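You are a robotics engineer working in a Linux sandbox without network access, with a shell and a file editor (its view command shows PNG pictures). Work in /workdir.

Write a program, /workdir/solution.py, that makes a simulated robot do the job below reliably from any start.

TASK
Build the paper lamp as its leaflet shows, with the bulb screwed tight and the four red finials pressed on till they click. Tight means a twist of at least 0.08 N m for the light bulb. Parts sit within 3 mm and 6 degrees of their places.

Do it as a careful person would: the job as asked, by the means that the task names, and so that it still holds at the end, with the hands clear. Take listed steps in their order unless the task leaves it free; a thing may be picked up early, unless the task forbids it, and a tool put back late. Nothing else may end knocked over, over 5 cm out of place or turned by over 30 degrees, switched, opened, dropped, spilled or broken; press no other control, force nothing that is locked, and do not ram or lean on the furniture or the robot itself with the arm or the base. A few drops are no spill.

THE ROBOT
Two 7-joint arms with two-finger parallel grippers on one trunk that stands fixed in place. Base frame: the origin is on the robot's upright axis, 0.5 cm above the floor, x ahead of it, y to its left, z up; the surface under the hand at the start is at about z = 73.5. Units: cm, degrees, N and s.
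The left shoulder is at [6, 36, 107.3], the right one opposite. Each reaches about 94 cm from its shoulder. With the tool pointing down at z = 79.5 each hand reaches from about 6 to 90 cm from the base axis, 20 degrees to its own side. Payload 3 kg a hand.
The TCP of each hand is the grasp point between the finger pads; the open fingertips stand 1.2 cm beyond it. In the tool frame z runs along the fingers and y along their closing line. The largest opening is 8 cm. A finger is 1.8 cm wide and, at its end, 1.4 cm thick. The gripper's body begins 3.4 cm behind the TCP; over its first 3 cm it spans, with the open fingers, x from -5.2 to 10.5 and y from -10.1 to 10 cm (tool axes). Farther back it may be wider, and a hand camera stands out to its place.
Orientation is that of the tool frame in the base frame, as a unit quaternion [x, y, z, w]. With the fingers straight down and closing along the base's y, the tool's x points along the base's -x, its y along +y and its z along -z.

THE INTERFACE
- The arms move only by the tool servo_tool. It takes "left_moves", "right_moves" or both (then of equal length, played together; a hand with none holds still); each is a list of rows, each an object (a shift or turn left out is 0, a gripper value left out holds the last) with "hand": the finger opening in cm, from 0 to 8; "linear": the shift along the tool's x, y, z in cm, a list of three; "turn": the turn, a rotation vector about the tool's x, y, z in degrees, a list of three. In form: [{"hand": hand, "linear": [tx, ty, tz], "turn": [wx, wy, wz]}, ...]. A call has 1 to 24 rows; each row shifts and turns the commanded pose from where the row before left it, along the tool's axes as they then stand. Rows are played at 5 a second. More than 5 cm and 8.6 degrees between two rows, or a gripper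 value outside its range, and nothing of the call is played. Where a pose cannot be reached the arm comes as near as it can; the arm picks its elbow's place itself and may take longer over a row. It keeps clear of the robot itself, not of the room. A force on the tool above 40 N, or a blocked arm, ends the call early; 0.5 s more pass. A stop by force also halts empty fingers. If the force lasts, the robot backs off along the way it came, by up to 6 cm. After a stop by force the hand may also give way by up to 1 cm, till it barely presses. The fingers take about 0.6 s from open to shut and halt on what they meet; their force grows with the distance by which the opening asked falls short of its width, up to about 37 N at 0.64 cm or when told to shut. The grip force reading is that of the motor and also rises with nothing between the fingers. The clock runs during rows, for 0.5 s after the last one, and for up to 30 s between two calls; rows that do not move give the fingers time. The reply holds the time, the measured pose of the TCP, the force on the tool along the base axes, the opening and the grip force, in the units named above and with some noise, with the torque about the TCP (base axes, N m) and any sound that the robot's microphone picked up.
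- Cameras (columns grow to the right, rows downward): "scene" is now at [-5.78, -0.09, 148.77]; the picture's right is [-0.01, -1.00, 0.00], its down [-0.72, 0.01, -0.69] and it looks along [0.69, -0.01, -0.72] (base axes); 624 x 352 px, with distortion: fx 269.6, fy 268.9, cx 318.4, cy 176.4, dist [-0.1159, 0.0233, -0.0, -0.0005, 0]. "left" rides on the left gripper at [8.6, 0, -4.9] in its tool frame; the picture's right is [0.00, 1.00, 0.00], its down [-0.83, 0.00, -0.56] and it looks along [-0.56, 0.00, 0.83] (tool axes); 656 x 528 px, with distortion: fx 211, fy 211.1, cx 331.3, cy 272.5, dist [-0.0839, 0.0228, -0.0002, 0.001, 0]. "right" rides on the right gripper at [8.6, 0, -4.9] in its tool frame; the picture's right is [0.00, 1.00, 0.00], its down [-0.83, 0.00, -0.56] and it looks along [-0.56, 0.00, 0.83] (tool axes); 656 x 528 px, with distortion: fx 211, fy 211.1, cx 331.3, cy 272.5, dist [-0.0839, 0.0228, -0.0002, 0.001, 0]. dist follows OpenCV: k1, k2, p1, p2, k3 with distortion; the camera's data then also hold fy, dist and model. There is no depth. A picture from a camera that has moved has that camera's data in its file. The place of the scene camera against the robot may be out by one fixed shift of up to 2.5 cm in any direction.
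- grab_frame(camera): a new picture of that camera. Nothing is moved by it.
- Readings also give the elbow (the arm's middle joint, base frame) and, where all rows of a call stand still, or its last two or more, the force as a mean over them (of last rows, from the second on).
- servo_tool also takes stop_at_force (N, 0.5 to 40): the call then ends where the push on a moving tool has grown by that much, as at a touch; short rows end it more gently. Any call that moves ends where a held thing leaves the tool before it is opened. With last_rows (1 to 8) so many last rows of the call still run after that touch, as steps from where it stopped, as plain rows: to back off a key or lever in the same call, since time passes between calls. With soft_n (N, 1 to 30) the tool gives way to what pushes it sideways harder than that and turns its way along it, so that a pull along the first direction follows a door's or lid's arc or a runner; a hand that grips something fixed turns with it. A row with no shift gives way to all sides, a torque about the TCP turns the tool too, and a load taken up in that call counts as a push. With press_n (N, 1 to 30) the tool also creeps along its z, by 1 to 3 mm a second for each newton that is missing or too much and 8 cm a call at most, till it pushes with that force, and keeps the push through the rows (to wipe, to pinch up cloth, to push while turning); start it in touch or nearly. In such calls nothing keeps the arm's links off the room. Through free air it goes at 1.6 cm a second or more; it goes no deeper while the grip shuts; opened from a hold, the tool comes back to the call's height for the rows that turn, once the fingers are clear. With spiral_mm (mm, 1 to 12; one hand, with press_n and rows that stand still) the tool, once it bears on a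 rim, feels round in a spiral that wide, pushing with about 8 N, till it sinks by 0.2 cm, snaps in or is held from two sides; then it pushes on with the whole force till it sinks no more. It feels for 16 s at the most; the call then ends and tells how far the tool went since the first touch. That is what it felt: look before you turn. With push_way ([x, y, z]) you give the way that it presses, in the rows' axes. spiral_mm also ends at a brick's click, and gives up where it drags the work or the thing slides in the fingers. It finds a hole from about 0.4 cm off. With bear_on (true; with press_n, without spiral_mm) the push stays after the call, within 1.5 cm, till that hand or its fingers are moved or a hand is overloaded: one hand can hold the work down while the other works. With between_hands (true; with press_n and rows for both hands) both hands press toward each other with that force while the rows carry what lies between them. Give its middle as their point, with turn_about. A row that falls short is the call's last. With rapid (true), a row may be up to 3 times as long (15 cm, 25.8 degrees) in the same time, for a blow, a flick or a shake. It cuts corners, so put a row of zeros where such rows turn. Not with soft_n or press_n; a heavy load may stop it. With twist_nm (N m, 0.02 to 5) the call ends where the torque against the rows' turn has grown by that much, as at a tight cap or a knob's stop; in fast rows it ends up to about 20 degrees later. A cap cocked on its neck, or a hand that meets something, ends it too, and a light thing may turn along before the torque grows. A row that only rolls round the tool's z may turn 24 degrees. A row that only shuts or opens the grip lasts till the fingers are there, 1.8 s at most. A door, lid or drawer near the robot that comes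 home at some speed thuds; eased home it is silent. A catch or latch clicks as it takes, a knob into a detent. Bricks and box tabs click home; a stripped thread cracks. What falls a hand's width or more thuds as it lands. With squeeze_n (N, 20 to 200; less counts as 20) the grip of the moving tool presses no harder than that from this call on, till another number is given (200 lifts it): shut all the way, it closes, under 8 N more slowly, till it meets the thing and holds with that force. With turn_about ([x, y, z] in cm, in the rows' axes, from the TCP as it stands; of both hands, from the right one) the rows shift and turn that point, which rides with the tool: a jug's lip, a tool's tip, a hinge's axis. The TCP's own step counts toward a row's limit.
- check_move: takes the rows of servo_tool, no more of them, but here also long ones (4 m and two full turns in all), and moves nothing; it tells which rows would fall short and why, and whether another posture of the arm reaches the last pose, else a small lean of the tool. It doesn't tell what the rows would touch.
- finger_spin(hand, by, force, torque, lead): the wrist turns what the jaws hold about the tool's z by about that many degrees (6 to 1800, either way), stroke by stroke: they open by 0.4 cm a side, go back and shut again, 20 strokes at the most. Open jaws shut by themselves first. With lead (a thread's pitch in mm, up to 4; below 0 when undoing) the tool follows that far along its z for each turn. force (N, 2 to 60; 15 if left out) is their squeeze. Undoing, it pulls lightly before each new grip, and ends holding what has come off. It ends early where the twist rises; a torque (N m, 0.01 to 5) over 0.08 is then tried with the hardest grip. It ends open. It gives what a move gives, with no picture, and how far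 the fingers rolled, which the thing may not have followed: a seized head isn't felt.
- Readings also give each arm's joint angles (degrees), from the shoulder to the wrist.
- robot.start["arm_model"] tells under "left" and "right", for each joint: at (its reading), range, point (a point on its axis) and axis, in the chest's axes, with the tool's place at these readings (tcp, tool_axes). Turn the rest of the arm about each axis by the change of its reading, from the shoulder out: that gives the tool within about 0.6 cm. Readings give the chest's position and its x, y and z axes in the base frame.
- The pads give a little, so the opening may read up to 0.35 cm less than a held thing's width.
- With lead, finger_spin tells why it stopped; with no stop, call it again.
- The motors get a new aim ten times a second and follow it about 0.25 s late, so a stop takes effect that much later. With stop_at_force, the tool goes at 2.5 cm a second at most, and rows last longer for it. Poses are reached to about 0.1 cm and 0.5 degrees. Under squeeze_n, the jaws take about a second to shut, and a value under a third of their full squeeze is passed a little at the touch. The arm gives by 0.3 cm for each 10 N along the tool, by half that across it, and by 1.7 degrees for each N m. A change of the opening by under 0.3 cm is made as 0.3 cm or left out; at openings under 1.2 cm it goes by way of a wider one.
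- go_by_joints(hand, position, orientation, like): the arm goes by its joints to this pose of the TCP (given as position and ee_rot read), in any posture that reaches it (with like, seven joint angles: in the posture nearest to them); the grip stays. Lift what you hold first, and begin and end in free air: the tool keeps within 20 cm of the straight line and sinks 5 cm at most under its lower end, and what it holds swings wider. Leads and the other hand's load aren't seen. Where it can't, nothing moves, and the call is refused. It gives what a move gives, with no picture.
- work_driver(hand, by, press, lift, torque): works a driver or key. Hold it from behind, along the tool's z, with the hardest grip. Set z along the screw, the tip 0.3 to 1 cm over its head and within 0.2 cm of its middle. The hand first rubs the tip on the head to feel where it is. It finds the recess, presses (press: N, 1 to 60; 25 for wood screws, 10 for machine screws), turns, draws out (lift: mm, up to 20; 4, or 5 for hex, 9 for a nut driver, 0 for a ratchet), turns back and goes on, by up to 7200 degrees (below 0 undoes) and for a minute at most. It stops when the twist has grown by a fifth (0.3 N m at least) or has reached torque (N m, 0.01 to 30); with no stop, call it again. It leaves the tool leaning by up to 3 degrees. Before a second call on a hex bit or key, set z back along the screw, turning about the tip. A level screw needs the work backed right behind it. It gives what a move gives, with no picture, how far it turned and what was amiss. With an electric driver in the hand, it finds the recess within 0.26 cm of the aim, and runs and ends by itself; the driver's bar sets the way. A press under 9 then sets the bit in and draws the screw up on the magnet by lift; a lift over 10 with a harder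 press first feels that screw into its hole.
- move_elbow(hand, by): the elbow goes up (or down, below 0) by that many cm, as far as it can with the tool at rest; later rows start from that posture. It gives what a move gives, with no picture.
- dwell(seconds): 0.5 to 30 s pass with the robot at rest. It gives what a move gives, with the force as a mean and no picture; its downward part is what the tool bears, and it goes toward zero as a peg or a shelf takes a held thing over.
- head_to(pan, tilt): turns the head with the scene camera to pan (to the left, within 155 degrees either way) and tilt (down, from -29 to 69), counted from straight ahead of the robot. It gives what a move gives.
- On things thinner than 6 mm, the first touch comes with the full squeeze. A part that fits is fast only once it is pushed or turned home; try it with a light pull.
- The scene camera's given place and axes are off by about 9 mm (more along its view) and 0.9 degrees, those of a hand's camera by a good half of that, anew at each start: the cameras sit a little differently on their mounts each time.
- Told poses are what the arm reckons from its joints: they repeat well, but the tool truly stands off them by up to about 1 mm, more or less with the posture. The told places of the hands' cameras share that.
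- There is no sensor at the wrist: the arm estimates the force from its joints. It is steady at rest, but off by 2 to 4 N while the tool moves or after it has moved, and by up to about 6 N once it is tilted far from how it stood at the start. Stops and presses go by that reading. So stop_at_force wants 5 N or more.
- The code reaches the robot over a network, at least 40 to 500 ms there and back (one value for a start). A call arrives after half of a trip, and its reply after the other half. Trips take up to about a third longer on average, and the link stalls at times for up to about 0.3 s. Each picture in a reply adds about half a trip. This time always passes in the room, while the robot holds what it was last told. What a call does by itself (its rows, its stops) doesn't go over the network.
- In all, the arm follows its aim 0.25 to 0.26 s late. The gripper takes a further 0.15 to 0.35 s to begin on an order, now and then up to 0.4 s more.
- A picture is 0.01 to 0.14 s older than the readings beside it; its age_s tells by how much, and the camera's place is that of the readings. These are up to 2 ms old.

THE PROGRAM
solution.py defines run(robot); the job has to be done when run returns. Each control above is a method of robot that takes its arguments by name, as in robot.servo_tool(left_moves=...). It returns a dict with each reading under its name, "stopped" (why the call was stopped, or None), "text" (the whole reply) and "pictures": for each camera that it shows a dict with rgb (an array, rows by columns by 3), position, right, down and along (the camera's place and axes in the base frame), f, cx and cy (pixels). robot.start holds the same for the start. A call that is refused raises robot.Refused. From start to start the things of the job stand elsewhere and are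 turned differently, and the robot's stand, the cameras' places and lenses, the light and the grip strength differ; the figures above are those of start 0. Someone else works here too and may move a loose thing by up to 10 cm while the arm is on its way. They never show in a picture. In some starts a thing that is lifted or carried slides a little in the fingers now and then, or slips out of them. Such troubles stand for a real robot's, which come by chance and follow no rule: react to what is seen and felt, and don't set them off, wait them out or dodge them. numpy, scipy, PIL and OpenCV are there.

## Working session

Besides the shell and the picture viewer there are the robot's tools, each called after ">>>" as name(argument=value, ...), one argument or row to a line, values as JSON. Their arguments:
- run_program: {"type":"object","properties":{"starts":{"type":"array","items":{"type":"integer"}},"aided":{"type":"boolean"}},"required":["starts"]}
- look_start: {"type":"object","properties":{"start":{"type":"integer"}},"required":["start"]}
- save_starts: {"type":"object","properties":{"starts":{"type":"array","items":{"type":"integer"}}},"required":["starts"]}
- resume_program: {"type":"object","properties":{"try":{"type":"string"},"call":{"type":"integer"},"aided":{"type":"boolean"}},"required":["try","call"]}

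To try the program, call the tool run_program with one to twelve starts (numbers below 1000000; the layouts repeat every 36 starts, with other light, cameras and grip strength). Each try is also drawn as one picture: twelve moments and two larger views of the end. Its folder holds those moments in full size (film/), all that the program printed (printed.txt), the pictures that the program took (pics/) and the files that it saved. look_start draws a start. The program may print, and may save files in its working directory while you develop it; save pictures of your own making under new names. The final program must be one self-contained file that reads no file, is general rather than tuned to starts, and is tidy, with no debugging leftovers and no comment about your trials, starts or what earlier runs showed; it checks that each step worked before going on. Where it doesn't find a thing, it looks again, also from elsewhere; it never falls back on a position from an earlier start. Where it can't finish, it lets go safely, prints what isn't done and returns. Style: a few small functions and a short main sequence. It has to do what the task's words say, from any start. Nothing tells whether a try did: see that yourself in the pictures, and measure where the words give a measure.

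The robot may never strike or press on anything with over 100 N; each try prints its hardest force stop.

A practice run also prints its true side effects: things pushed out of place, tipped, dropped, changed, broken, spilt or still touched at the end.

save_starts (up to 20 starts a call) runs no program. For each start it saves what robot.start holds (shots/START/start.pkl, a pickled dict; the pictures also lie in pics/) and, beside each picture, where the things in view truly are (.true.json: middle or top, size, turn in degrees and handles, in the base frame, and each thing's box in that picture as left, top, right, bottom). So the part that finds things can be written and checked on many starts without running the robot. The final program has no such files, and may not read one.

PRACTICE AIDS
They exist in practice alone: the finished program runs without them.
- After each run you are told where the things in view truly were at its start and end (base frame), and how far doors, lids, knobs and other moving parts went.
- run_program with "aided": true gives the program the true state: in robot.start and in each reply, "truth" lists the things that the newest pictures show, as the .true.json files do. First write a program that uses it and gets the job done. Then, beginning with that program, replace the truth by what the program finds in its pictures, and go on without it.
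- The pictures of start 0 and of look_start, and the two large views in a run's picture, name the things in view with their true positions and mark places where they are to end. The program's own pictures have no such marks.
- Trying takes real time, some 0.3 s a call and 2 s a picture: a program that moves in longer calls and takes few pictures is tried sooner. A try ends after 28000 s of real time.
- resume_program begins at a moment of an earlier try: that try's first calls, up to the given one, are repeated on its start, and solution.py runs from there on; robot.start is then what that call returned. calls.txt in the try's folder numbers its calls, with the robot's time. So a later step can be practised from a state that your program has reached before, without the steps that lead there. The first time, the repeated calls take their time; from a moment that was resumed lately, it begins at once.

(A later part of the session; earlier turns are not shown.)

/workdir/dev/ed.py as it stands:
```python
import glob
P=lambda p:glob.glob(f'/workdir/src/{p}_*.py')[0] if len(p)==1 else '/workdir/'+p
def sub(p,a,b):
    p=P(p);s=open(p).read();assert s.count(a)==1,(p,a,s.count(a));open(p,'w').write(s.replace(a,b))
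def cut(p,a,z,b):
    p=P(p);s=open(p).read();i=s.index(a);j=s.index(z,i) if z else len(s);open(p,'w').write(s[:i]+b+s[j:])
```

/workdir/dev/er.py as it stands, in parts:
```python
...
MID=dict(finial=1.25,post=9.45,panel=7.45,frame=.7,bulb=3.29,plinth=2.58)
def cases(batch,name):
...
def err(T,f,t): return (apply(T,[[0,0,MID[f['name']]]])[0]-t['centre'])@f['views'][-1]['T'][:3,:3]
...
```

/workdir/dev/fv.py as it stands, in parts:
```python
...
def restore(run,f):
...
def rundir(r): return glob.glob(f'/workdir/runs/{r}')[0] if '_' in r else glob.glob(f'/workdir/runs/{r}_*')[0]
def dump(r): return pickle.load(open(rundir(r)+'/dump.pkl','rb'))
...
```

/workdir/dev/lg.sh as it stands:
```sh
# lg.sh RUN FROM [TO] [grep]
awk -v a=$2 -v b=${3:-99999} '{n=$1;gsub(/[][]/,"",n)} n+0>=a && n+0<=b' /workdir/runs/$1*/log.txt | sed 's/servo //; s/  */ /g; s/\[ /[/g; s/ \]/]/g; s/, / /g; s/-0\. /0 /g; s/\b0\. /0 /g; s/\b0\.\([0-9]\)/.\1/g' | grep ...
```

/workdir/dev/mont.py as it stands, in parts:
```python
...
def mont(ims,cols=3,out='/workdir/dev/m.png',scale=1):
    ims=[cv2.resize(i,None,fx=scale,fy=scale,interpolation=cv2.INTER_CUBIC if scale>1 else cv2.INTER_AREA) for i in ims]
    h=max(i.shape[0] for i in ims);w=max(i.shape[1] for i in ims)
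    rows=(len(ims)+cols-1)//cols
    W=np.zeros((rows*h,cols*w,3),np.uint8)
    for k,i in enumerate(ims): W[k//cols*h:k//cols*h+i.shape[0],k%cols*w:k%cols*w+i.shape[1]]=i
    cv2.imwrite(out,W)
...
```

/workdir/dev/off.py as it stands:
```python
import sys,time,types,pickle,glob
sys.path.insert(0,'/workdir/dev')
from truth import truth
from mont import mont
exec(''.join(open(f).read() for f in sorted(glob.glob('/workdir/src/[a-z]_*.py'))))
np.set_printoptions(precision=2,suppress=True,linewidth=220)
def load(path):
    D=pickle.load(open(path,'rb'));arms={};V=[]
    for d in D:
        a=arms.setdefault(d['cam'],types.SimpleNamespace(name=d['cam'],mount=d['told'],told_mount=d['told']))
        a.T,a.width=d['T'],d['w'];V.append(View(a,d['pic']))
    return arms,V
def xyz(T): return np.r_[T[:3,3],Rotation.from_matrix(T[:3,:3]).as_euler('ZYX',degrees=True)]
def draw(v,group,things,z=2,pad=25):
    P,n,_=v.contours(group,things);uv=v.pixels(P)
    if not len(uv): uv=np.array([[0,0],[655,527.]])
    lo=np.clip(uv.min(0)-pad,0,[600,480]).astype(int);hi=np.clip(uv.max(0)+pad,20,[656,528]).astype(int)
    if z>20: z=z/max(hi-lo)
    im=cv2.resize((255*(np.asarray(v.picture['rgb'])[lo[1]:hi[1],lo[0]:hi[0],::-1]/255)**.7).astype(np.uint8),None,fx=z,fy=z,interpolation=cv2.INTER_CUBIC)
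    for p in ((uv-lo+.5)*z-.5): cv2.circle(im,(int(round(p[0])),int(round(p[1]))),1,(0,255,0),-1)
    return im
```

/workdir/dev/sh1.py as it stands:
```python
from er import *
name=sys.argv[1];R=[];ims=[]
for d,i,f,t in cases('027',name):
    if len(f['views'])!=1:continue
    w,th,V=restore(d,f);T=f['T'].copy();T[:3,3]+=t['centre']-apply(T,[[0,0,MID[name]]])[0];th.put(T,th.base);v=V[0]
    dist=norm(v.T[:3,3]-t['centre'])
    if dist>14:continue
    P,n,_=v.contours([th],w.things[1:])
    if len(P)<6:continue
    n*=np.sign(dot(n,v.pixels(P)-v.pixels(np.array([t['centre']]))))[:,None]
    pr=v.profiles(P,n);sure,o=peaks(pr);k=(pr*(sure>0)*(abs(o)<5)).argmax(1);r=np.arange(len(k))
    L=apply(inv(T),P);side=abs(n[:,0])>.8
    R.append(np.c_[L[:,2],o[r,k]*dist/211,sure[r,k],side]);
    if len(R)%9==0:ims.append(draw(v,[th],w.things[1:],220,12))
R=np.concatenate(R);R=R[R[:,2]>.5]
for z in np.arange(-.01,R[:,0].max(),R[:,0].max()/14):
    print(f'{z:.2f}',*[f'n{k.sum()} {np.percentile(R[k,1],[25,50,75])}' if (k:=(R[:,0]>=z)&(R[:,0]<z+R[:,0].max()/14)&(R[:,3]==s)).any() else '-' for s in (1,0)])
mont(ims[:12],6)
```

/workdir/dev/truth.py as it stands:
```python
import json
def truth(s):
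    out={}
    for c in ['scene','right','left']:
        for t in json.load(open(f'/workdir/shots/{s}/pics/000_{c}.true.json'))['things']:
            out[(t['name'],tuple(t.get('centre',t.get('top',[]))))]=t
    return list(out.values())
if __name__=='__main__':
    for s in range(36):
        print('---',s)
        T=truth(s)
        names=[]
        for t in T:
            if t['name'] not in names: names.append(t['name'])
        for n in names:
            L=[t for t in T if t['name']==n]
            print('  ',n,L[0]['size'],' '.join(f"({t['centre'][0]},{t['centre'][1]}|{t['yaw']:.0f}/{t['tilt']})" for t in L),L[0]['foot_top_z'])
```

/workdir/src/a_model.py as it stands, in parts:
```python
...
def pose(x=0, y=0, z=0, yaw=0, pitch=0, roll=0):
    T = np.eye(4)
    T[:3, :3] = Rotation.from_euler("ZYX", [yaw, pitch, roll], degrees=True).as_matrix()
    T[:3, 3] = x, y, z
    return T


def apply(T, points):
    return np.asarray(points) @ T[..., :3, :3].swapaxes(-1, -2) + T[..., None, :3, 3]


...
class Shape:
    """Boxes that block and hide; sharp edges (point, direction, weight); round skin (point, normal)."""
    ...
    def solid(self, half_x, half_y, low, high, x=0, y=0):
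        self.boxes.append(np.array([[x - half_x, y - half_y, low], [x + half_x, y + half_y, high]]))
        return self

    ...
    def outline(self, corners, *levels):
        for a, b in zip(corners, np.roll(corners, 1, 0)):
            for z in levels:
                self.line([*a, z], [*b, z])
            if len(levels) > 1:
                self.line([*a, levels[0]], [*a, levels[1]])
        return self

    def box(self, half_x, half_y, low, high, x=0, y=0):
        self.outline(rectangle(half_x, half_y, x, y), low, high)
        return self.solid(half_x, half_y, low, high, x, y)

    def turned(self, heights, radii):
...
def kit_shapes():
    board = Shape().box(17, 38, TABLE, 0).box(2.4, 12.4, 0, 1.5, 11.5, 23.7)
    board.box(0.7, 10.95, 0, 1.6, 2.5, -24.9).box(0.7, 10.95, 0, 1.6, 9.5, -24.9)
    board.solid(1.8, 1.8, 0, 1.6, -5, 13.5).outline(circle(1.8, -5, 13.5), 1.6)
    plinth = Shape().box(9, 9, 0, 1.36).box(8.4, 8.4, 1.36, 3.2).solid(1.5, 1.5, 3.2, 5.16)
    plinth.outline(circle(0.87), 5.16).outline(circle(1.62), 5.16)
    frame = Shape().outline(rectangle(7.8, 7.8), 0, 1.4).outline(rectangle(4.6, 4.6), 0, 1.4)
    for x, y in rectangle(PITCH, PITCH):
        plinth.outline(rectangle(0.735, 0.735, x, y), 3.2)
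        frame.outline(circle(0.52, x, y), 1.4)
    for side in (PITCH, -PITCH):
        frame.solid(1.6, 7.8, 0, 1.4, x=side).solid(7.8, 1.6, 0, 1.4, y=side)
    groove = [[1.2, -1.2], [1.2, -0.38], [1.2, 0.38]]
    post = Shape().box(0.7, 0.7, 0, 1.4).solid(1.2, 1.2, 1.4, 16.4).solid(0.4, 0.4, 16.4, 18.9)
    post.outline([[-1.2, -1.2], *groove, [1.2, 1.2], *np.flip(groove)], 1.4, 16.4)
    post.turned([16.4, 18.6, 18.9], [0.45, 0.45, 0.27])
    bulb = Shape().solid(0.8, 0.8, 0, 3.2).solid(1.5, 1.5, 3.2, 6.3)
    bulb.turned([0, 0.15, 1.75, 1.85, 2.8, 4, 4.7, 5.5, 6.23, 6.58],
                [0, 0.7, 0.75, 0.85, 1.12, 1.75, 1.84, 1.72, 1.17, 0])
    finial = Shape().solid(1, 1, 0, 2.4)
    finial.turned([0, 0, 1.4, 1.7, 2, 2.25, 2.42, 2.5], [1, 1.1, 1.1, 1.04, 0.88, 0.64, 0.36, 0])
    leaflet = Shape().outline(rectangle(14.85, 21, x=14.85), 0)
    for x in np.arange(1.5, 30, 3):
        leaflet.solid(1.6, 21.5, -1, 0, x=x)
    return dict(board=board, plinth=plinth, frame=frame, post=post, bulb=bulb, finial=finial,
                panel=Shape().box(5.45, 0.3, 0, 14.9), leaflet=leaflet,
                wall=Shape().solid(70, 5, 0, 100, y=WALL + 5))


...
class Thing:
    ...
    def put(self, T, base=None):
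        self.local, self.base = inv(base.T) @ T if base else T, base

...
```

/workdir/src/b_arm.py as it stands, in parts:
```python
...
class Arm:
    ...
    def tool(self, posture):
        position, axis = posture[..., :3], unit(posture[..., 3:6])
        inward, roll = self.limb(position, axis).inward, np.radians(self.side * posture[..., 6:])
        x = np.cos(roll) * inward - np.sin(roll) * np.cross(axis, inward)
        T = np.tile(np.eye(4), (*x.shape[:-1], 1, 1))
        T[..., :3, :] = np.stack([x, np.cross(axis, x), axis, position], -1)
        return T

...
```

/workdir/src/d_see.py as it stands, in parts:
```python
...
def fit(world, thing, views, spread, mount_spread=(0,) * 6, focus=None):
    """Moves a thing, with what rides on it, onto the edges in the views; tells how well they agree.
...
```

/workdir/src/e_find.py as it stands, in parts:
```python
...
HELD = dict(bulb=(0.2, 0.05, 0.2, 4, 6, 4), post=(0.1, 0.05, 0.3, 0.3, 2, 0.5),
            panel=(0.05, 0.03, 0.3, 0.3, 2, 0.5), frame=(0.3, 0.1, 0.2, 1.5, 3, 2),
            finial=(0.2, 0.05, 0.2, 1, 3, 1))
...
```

View /workdir/dev/m.png

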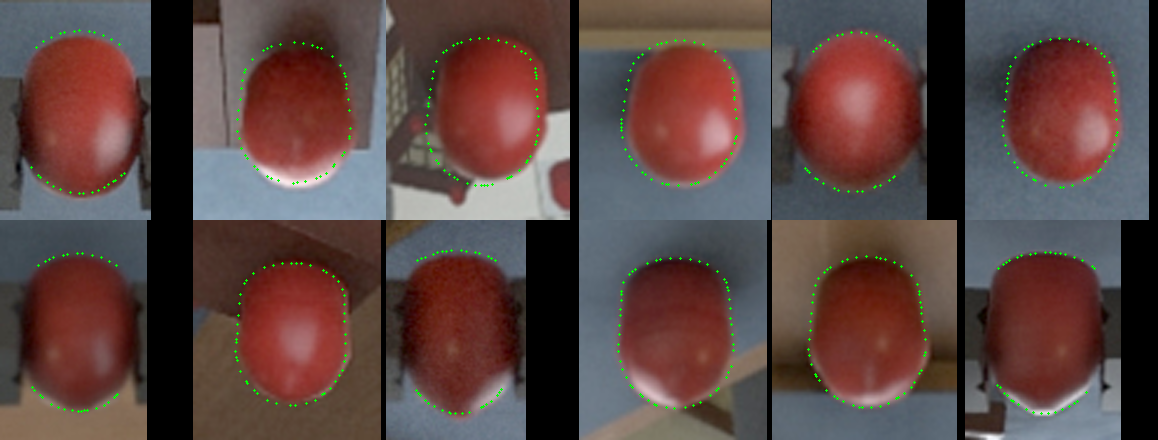

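```bash
cd /workdir/dev && cat > sl.py <<'E'
"""true in-hand changes"""
from er import *
for name in MID:
    last=None;o=[]
    for d,i,f,t in cases(sys.argv[1],name):
        if not f['held']: last=None;continue
        T=f['views'][-1]['T'];p=apply(inv(T),[t['centre']])[0]
        if last is not None and last[0]==d and norm(p-last[1])>.2:o.append(f"s{d.split('start')[1]}@{f['views'][-1]['pic']['id']}{(p-last[1]).round(1)}")
        if last is None and norm(e:=err(f['T0'],f,t))>.3:o.append(f"s{d.split('start')[1]}@{f['views'][-1]['pic']['id']}L{-e.round(1)}")
        last=d,p
    print(name,*o)
E
python3 sl.py 027 | sed 's/  */ /g'; sh lg.sh 027_start13 84 160 'held|plinth|t[0-9]+ [0-9]+ 5 ' | cut -c1-70; sh lg.sh 027_start6 183 236 'held|plinth|t[0-9]+ [0-9]+ 5 |====' | cut -c1-110
```

```text
finial s13@466[-0.1 -0.2 -0. ]
post s13@109[-0.1 -0.3 0.1] s13@185[-0.1 0.2 -0.1] s5@106[ 0.2 -0.1 0. ] s5@135[ 0.2 -0.1 -0. ]
panel s13@343[ 0.1 0.2 -0. ] s14@225[-0.1 0.2 0. ] s3@528L[ 0.6 -0.1 -0.1]
frame
bulb s13@68[-0.3 0.1 -0.1] s5@69[-0.2 0.1 0.1]
plinth
[84] fit#63 plinth 1 .73 [.06 .1 -.05 .21 0 0.]
[100] fit#66 post held 1 .56 [-.02 .04 -.14 -.06 -2.07 .24]
[109] fit#67 post held 4 .61 [-.11 .01 .2 -.11 1.46 .12]
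[109] fit#68 plinth 4 .72 [-.13 .02 -.06 .03 0 0.]
[109] fit#69 plinth 4 .71 [-.02 .01 -.05 -.08 0 0.]
[111] r t301 13 5 [69.9 -10.35 94.61] F [1.2 -.6 .2] w 2.4 j3 -25.1 ro
[118] fit#70 post held 3 .65 [-.01 0 .01 -.07 -.15 -0.]
[118] fit#71 plinth 3 .79 [.02 .01 -.01 .01 0 0.]
[118] fit#72 plinth 3 .70 [-.01 0 -.02 -.06 0 0.]
[120] r t312 13 5 [69.78 -10.25 94.61] F [-.1 .5 -.2] w 2.4 j3 -23.5 r
[127] fit#73 post held 3 .65 [0 0 0 -.07 .12 .02]
[127] fit#74 plinth 3 .80 [0 -.01 0 .09 0 0.]
[127] fit#75 plinth 3 .67 [0 0 -.01 -.01 0 0.]
[129] r t323 13 5 [69.96 -10.44 94.6] F [-.2 -1.9 .8] w 2.4 j3 -22.0 r
[136] fit#76 post held 3 .65 [0 0 .01 -.06 -.01 0.]
[136] fit#77 plinth 3 .77 [-.01 .01 0 0 0 0.]
[136] fit#78 plinth 3 .61 [0 -.01 -.01 -.04 0 0.]
[138] r t334 12 5 [69.98 -10.21 94.62] F [2.3 -1.5 .0] w 2.4 j3 -20.4 
[145] fit#79 post held 3 .64 [0 0 0 -.06 .06 0.]
[145] fit#80 plinth 3 .79 [.02 .01 0 .03 0 0.]
[145] fit#81 plinth 3 .67 [0 -.01 0 -.02 0 0.]
[147] r t344 12 5 [69.67 -10.34 94.61] F [-.1 -.4 1.3] w 2.4 j3 -19.2 
[154] fit#82 post held 3 .64 [0 0 0 -.06 -.02 -0.]
[154] fit#83 plinth 3 .79 [0 .01 0 .06 0 0.]
[154] fit#84 plinth 3 .65 [-.01 .02 -.01 .02 0 0.]
[156] r t356 13 5 [70.12 -10.4 94.02] F [-.7 .6 -1.4] w 2.4 j3 -17.7 
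[183] ===== post@183l10/10 [11.47 32.97 .14] -> [-12.67 -2.38 1.84] grasp [0 0 15.7 -90. 10. 0.]
[193] fit#91 post held 1 .62 [.09 .06 -.11 0 -2.17 .2]
[202] fit#92 post held 4 .64 [-.05 0 .07 -.03 .13 .06]
[202] fit#93 plinth 4 .59 [.03 -.06 -.03 -.09 0 0.]
[202] fit#94 plinth 4 .60 [.01 .02 .08 -.01 0 0.]
[204] l t437 13 5 [59.45 -9.03 94.13] F [.9 1.4 .4] w 2.4 j3 5.1 row 11 (left): F as was aske 
[211] fit#95 post held 3 .69 [-.02 0 .01 -.02 .09 .01]
[211] fit#96 plinth 3 .58 [0 -.02 -.05 .02 0 0.]
[211] fit#97 plinth 3 .65 [.01 .03 0 -.08 0 0.]
[213] l t449 12 5 [59.32 -8.85 94.13] F [1.9 1.7 -.1] w 2.4 j3 5.8 row 10 (left): F as was aske 
[220] fit#98 post held 3 .70 [-.01 0 0 -.01 0 -.02]
[220] fit#99 plinth 3 .62 [-.02 -.04 -.05 .11 0 0.]
[220] fit#100 plinth 3 .69 [0 .03 .01 -.12 0 0.]
[222] l t461 13 5 [59.42 -9.13 94.11] F [1.3 1.8 1.3] w 2.4 j3 6.4 row 10 (left): F as was aske 
[229] fit#101 post held 3 .79 [-.08 0 .01 -.05 2.38 .09]
[229] fit#102 plinth 3 .60 [0 -.04 -.02 .15 0 0.]
[229] fit#103 plinth 3 .58 [-.01 .01 0 .08 0 0.]
[231] l t474 13 5 [59.58 -8.74 93.58] F [-.6 1.5 .6] w 2.4 j3 7.7 
[236] ===== pane@236r10/10 [6.03 -16.48 -.03] -> [1.05 .03 3.17] grasp [0 0 14.1 0 -10. 0.]
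```

```bash
cd /workdir/dev && cat > v1.py <<'E'
from fv import *
ims=[]
for r,ks in [('027_start13',[66,67]),('027_start6',[91,92,101])]:
    F,S=dump(r)
    for k in ks:
        f=F[k];w,t,V=restore(rundir(r),f)
        ims.append(draw(V[-1],[t],w.things,400,14));t.put(f['T'],t.base);ims.append(draw(V[-1],[t],w.things,400,14))
ims=[cv2.resize(i[:170],None,fx=1.6,fy=1.6) for i in ims]
mont(ims,4)
E
python3 v1.py
```

```text
(no output)
```

View /workdir/dev/m.png

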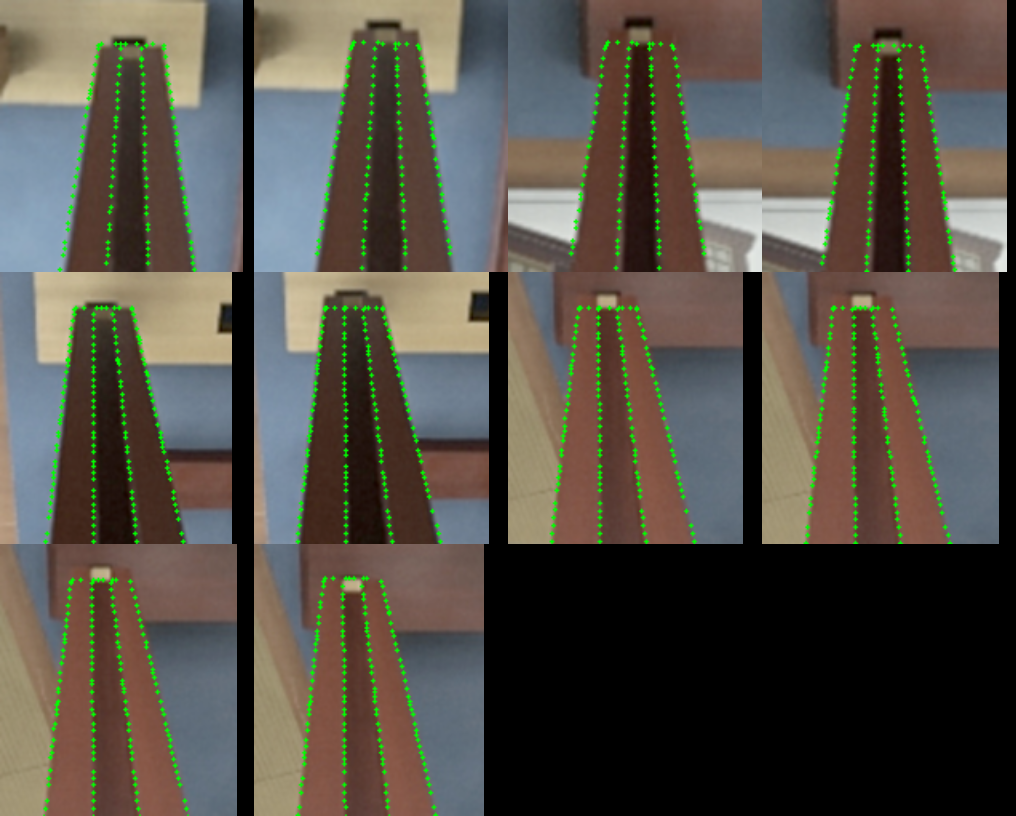

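```bash
cd /workdir/dev && sh lg.sh 027_start1 235 243; sh lg.sh 027_start5 146 151; grep -h "held thing" ../runs/0*/calls.txt ../runs/0*/printed.txt | cut -c1-300 | head -3; grep -h -B3 "held thin" ../runs/01*/log.txt ../runs/02[0-3]*/log.txt | cut -c1-150;  python3 fv.py 450 027_start5 79f 149f 027_start1 101f
```

```text
[235] fit#97 panel 1 .75 [-.03 .01 -.01 -.12 0 .07]
[236] r t516 2 [70.62 -19.11 92.46] F [-1.9 1.6 -.6] w 2.23 j3 -3.9 
[237] fit#98 panel 1 .78 [.04 -.01 -.01 -.07 0 .01]
[238] r t519 9 7 [71.68 -19.08 89.79] F [-1.7 2.2 -1.1] w 2.23 j3 -3.8 
[239] r t520 1 [71.68 -19.08 89.8] F [-1.3 2.5 .2] w .59 j3 -3.5 
[240] r t521 2 [71.67 -19.07 92.32] F [-.4 -1.3 -1.2] w .59 j3 -3.5 
[241] fit#99 panel held 1 .85 [-.01 .03 0 .25 .07 .07]
[242] r t524 7 [69.7 -13.67 103.99] F [-1.7 .6 -.8] w .0 j3 -2.7 row 5 (right): the held thin 
[243] r t525 1 [69.71 -13.68 103.99] F [-1.4 .6 -.2] w 2.2 j3 -2.7 
[235] r t490 13 [68.73 -27.53 91.67] F [-.3 .3 .8] w 2.12 j3 -22.9 
[236] fit#96 panel 1 .81 [-.01 .03 -.02 .26 0 -.73]
[237] r t492 2 [68.75 -27.34 91.52] F [-.1 -.9 .4] w 2.12 j3 -23.1 
[238] fit#97 panel 1 .90 [0 .01 -.01 .08 0 .09]
[239] r t494 9 7 [68.77 -27.47 88.68] F [-1.4 .2 3.1] w 2.12 j3 -21.9 
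[240] r t496 1 [68.77 -27.48 88.67] F [-1.5 .2 3.1] w .6 j3 -22.0 
[241] r t497 2 [68.75 -27.49 91.18] F [-.3 -.3 .9] w .6 j3 -22.6 
[242] fit#98 panel held 1 .77 [.01 .02 0 -.01 -.01 .06]
[243] r t501 12 [64.48 -13.98 109.65] F [.4 .8 1.3] w .6 j3 -18.9 
[235] l t473 4 [53.9 1.32 97.51] F [-.6 1.4 -2.1] w 2.4 j3 6.4 
[237] l t475 3 [56.92 1.53 97.43] F [-.2 .4 .2] w 2.4 j3 5.8 
[238] fit#103 post held 4 .68 [-.01 -.01 0 .02 .12 -.13]
[238] fit#104 plinth 4 .48 [.05 -.05 .01 -.09 0 0.]
[238] fit#105 plinth 4 .61 [-.02 -.03 0 .28 0 0.]
[239] l t477 3 [56.92 1.4 95.11] F [.7 -.7 -.2] w 2.4 j3 5.8 
[240] l t480 12 5 [56.97 1.4 94.01] F [.6 -.4 1.9] w 2.4 j3 5.8 
[241] l t482 3 8 [56.97 1.39 93.45] F [.2 .0 .1] w 2.4 j3 5.8 
[242] l t484 8 6 [56.99 1.37 93.18] F [-.6 -.2 .3] w 2.4 j3 5.8 row 7 (left): F as was asked 
[243] l t485 1 [57.0 1.38 93.18] F [-.4 -.3 .1] w 4.0 j3 5.8 
[235] l t531 13 [64.65 24.71 103.68] F [-.3 -1.5 .4] w 2.18 j3 -6.9 
[236] l t534 15 [59.9 38.03 107.34] F [-.4 -1.7 -.3] w 2.18 j3 -13.4 
[237] l t538 11 [56.58 48.97 106.35] F [-.1 -.2 .9] w 2.18 j3 -16.5 
[238] r t541 12 [72.31 -23.83 98.99] F [-1.3 -1.8 .2] w 2.15 j3 -10.8 
[239] r t544 11 [74.36 -13.69 91.57] F [-.6 -.8 1.1] w 2.15 j3 -1.1 
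[240] fit#97 panel 1 .79 [-.04 -.01 -.02 -.09 0 -.01]
[241] r t546 2 [74.38 -13.67 91.23] F [-2.4 .3 1.1] w 2.15 j3 -1.0 
[242] fit#98 panel 1 .77 [.01 0 0 -.01 0 -.02]
[243] r t549 9 7 [74.82 -13.59 88.5] F [-.2 1.2 3.0] w 2.15 j3 -.9 
[235] r t464 3 [75.26 -1.79 95.89] F [.9 .2 -.6] w 2.21 j3 -1.5 
[236] fit#101 panel 1 .00 [0 0 0 0 0 0.]
[237] r t467 9 [73.27 -.54 97.41] F [.1 .1 -.4] w 2.21 j3 -11.7 
[238] r t469 8 [71.24 -.78 95.56] F [.3 .5 -.2] w 2.21 j3 -23.6 
[240] r t471 6 [72.24 -.31 95.9] F [-1.2 .6 .1] w 2.21 j3 -27.5 
[241] r t473 6 [75.2 -.72 95.68] F [-.9 .5 .5] w 2.21 j3 -31.1 
[242] go_by r t474 0 [75.24 -.69 95.74] F [-.9 .9 -1.6] w 2.21 j3 -17.0 
[243] fit#102 panel 2 .68 [.04 -.08 -.04 .27 0 .17]
[243] fit#103 panel 2 .17 [.08 0 0 .18 0 .74]
[243] fit#104 panel 2 .00 [-.15 -.01 0 -.27 0 -.03]
[243] fit#105 panel 2 .14 [-.12 .01 0 -.31 0 .18]
[243] fit#106 panel 2 .17 [-.19 -.03 0 -.07 0 -1.78]
[243] ===== pane@243r20/20 [10.23 0 3.18] -> [10.15 -.04 3.22] grasp [0 0 14.1 0 -20. 0.]
[146] l t340 2 [71.35 33.68 93.34] F [-.3 -2.0 -.5] w 4.0 j3 -15.5 
[147] fit#78 post 1 .80 [.04 -.02 -.02 .3 0 0.]
[148] l t343 9 7 [71.43 33.59 90.6] F [2.5 -2.1 -1.2] w 4.0 j3 -14.9 
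[149] l t344 1 [71.43 33.61 90.48] F [2.3 -2.1 -1.1] w 2.4 j3 -14.9 
[150] l t346 2 [71.4 33.61 92.77] F [1.5 -1.8 -.4] w .9 j3 -15.1 row 2 (left): the held thing 
[151] l t347 1 [71.4 33.61 92.77] F [1.6 -1.8 -.8] w 4.0 j3 -15.1 
[243] servo r t568 11 7 [74.46, -30.33, 89.89] F [-2.7, -0.4, -1.4] w 2.2 j3 20.3  
[244] servo r t569 1  [74.46, -30.34, 89.89] F [-2.7, -0.4, -1.4] w 0.59 j3 20.3  
[245] servo r t575 24  [63.91, -17.06, 109.3] F [-2.5, -0.8, -1.7] w 0.59 j3 39.9  
[246] servo r t577 17  [65.1, -12.71, 110.14] F [-2.2, 1.2, -0.3] w 0.0 j3 42.1 row 4 (right): the held thin {'heard': 'thud'}
```

View /workdir/dev/m.png

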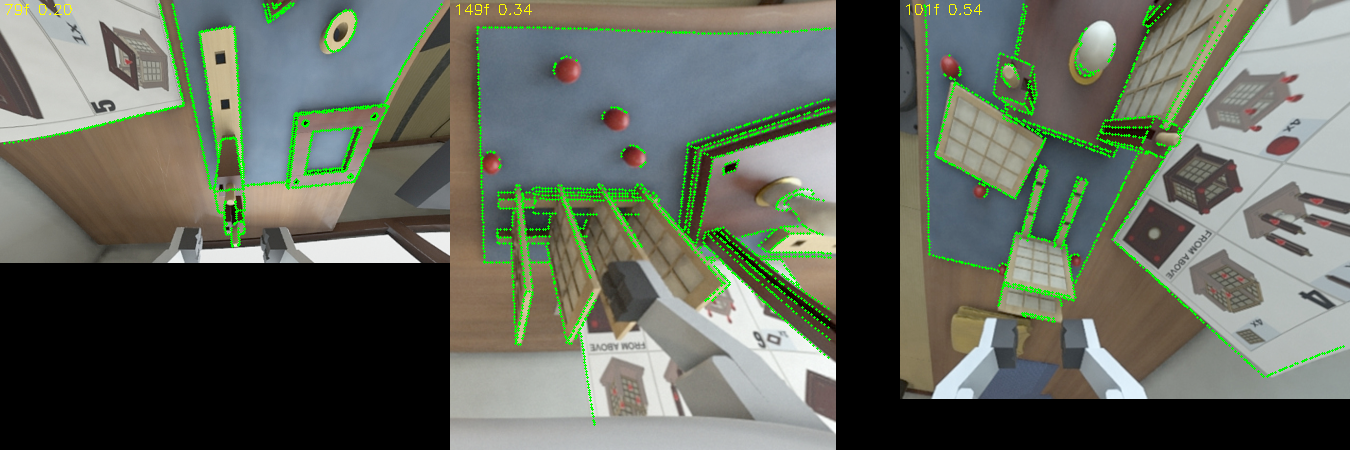

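```bash
cd /workdir/dev && sh lg.sh 027_start3 78 135 'bulb|t[0-9]+ [0-9]+ 5 |t[0-9]+ 1 ' | cut -c1-110; sh lg.sh 027_start3 135 245 't[0-9]+ [0-9]+ 5 ' | cut -d' ' -f6-8 | tr '\n' ' '; python3 fv.py 270 027_start3 60 61 62 63 65 67 027_start5 58 027_start7 56 58 027_start13 59
```

```text
[78] fit#59 bulb 1 .71 [-.09 -.83 0 1.95 -.14 .02]
[78] ===== bulb@78r46/30 [-11.3 -19.15 .71] -> [3.95 -.04 4.51] grasp [-.2 0 5. 0 -30. 0.]
[79] r t148 1 [68.4 -30.33 107.01] F [.3 -1.3 -1.2] w 5.2 j3 -14.4 
[86] fit#60 bulb 1 .70 [-.01 .03 .04 -8.07 .75 -.11]
[88] fit#61 bulb 1 .78 [0 .01 .04 -.14 .53 -0.]
[90] r t173 1 [57.83 -3.34 76.4] F [.5 .1 -2.2] w 3.56 j3 5.7 
[92] fit#62 bulb held 1 .69 [.08 .03 -.04 .07 -1.79 .51]
[102] fit#63 bulb held 4 .56 [-.33 -.09 .17 5.32 12.14 1.65]
[102] ===== bulb@102r28/40 [3.54 -.62 8.38] -> [3.95 -.04 4.51] grasp [-.4 0 4.9 6.5 -40.3 -2.1]
[103] fit#64 bulb held 1 .67 [-.03 0 -.01 .31 3.55 .4]
[116] fit#65 bulb held 4 .51 [.3 .08 -.03 -3.1 -12.73 .91]
[116] ===== bulb@116r44/31 [4.6 -.47 8.3] -> [3.95 -.04 4.51] grasp [-.2 0 5. 3.1 -31.1 .9]
[117] fit#66 bulb held 1 .61 [.01 .01 0 -.47 -1.21 .03]
[129] fit#67 bulb held 4 .50 [-.11 -.07 .13 1.36 -7.37 .66]
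[131] r t223 12 5 [70.83 12.69 84.67] F [-1.2 .5 .2] w 3.52 j3 1.5 row 12 (right): F as was ask 
[70.63 12.69 84.67] [70.73 12.41 84.69] [70.85 12.84 84.53] [70.52 12.5 84.69] [70.92 12.39 84.69] [70.63 12.85 84.65] [70.61 12.31 84.69] [71.01 12.75 84.46] [70.36 12.74 84.7] [70.82 12.25 84.68] [70.87 12.93 84.46] 
```

View /workdir/dev/m.png

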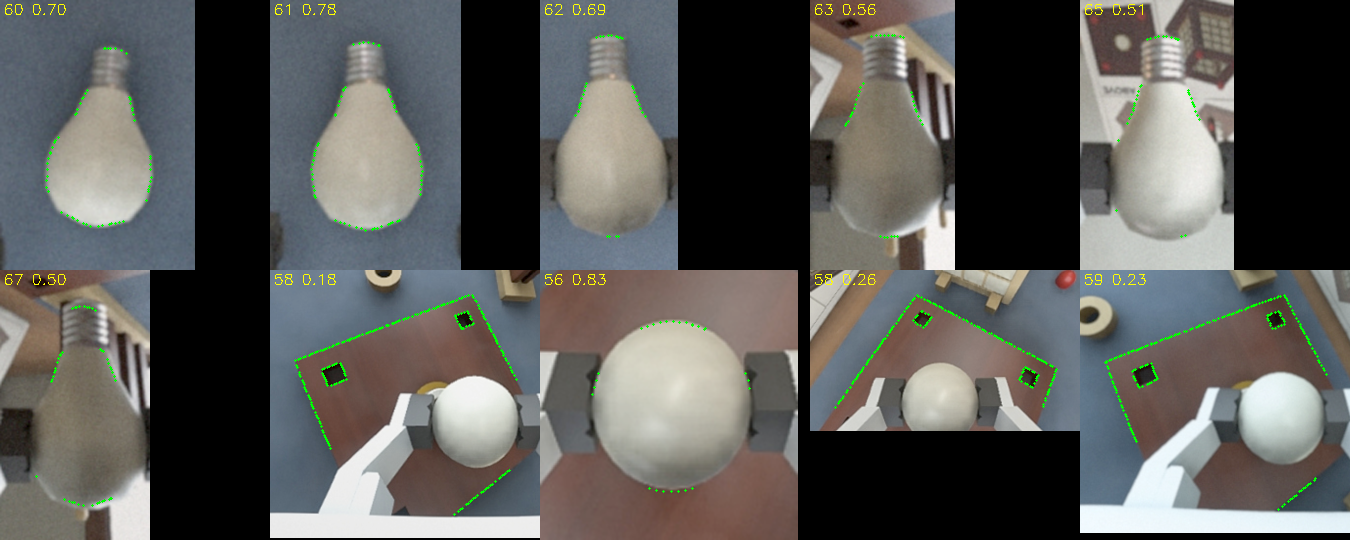

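```bash
cd /workdir/dev && python3 - <<'E'
from ed import *
cut('a','    groove = [[1.2','    post.turned(','''    groove = [[1.2, -1.2], [1.2, -0.38], [0.7, -0.38], [0.7, 0.38], [1.2, 0.38]]
    post = Shape().box(0.7, 0.7, 0, 1.4).solid(0.4, 0.4, 16.4, 18.9)
    for half_x, half_y, x, y in [(0.95, 0.95, -0.25, -0.25), (0.41, 0.41, 0.79, 0.79),
                                 (1.2, 0.41, 0, -0.79), (0.41, 1.2, -0.79, 0)]:
        post.solid(half_x, half_y, 1.4, 16.4, x, y)
    post.outline([[-1.2, -1.2], *groove, [1.2, 1.2], *np.flip(groove)], 1.4, 16.4)
''')
sub('a','finial.turned([0, 0, 1.4, 1.7, 2, 2.25, 2.42, 2.5], [1, 1.1, 1.1, 1.04, 0.88, 0.64, 0.36, 0])','finial.turned([0, 0.03, 1.35, 1.7, 2, 2.25, 2.4, 2.5], [0.9, 1.05, 1.09, 1, 0.83, 0.58, 0.3, 0])')
E
python3 sh1.py finial | awk 'NR==1||NR>7'; cat > h1.py <<'E'
from er import *
import off
rng=np.random.default_rng(1)
for name in sys.argv[1:]:
    R=[];G=None
    for d,i,f,t in cases('027',name):
        if not f['held']:G=None;continue
        if G is None:G=inv(f['views'][-1]['T'])@f['T0']
        if len(f['views'])!=4:continue
        w,th,V=restore(d,f);o=[]
        for k in range(2):
            th.local=pose(*k*rng.choice([-1,1],6)*[.2,0,.5,0,4,0])@G;L=th.local
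            a0=fit(w,th,V,(.01,.01,.01,.1,.1,.1));p0=th.local[:3,3]
            a1=fit(w,th,V,HELD[name]);p1=th.local[:3,3]
            if not k:ref=p0
            Rt=V[-1].tool[:3,:3];h=lambda p:norm((Rt@p)[:2])
            o+=[a0,a1-a0,h(p0-(ref if k else G[:3,3])),h(p1-ref)]
        R.append(o)
    R=np.array(R);print(name,len(R),'a0 gain snugmove broadmove | slid: a0 gain snugerr broaderr');print(np.percentile(R,[0,10,50,90,100],axis=0))
E
export OMP_NUM_THREADS=1; python3 h1.py post bulb frame > p1.txt & python3 h1.py panel finial; wait; cat p1.txt
```

```text
-0.01 n518 [-0.03  0.02  0.06] n1537 [-0.03  0.01  0.04]
1.23 n475 [-0.04  0.    0.07] n51 [0.04 0.08 0.15]
1.40 n187 [-0.05 -0.    0.05] n2 [0.09 0.09 0.09]
1.58 n357 [-0.07 -0.02  0.03] n156 [-0.03  0.05  0.1 ]
1.76 n105 [-0.06 -0.01  0.02] n74 [-0.05 -0.01  0.08]
1.93 n92 [-0.06  0.01  0.03] n805 [-0.05  0.01  0.07]
2.11 - n566 [-0.05  0.    0.05]
2.29 - n83 [-0.05  0.06  0.11]
2.47 - n3 [-0.03 -0.01  0.03]
panel 31 a0 gain snugmove broadmove | slid: a0 gain snugerr broaderr
[[0.35 0.03 0.   0.   0.21 0.08 0.59 0.01]
 [0.53 0.04 0.01 0.01 0.25 0.16 0.7  0.02]
 [0.64 0.07 0.03 0.03 0.41 0.3  0.88 0.05]
 [0.73 0.15 0.06 0.08 0.49 0.4  1.33 0.24]
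 [0.82 0.39 0.07 0.61 0.54 0.43 1.4  1.34]]
finial 27 a0 gain snugmove broadmove | slid: a0 gain snugerr broaderr
[[0.24 0.03 0.01 0.02 0.02 0.51 0.02 0.03]
 [0.39 0.08 0.01 0.06 0.04 0.52 0.09 0.06]
 [0.49 0.21 0.01 0.1  0.08 0.65 0.21 0.09]
 [0.64 0.42 0.02 0.2  0.13 0.73 0.36 0.22]
 [0.69 0.51 0.04 0.21 0.15 0.78 0.45 0.32]]
post 37 a0 gain snugmove broadmove | slid: a0 gain snugerr broaderr
[[ 0.3  -0.02  0.    0.01  0.18  0.05  0.78  0.01]
 [ 0.5   0.01  0.01  0.02  0.28  0.12  0.88  0.02]
 [ 0.62  0.03  0.02  0.05  0.34  0.3   0.98  0.07]
 [ 0.68  0.11  0.03  0.14  0.42  0.38  1.3   0.22]
 [ 0.77  0.4   0.04  0.19  0.45  0.49  1.4   0.24]]
bulb 13 a0 gain snugmove broadmove | slid: a0 gain snugerr broaderr
[[0.36 0.01 0.   0.02 0.12 0.2  0.02 0.02]
 [0.38 0.02 0.01 0.02 0.12 0.24 0.11 0.04]
 [0.51 0.12 0.02 0.09 0.16 0.38 0.26 0.18]
 [0.75 0.23 0.05 0.61 0.29 0.7  0.72 0.72]
 [0.84 0.29 0.08 0.8  0.34 0.74 0.81 0.82]]
frame 7 a0 gain snugmove broadmove | slid: a0 gain snugerr broaderr
[[0.57 0.01 0.02 0.01 0.07 0.41 0.05 0.01]
 [0.57 0.02 0.02 0.01 0.09 0.43 0.09 0.01]
 [0.59 0.03 0.04 0.02 0.13 0.53 0.27 0.02]
 [0.64 0.05 0.05 0.04 0.2  0.56 0.33 0.04]
 [0.65 0.05 0.05 0.04 0.21 0.57 0.34 0.04]]
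```

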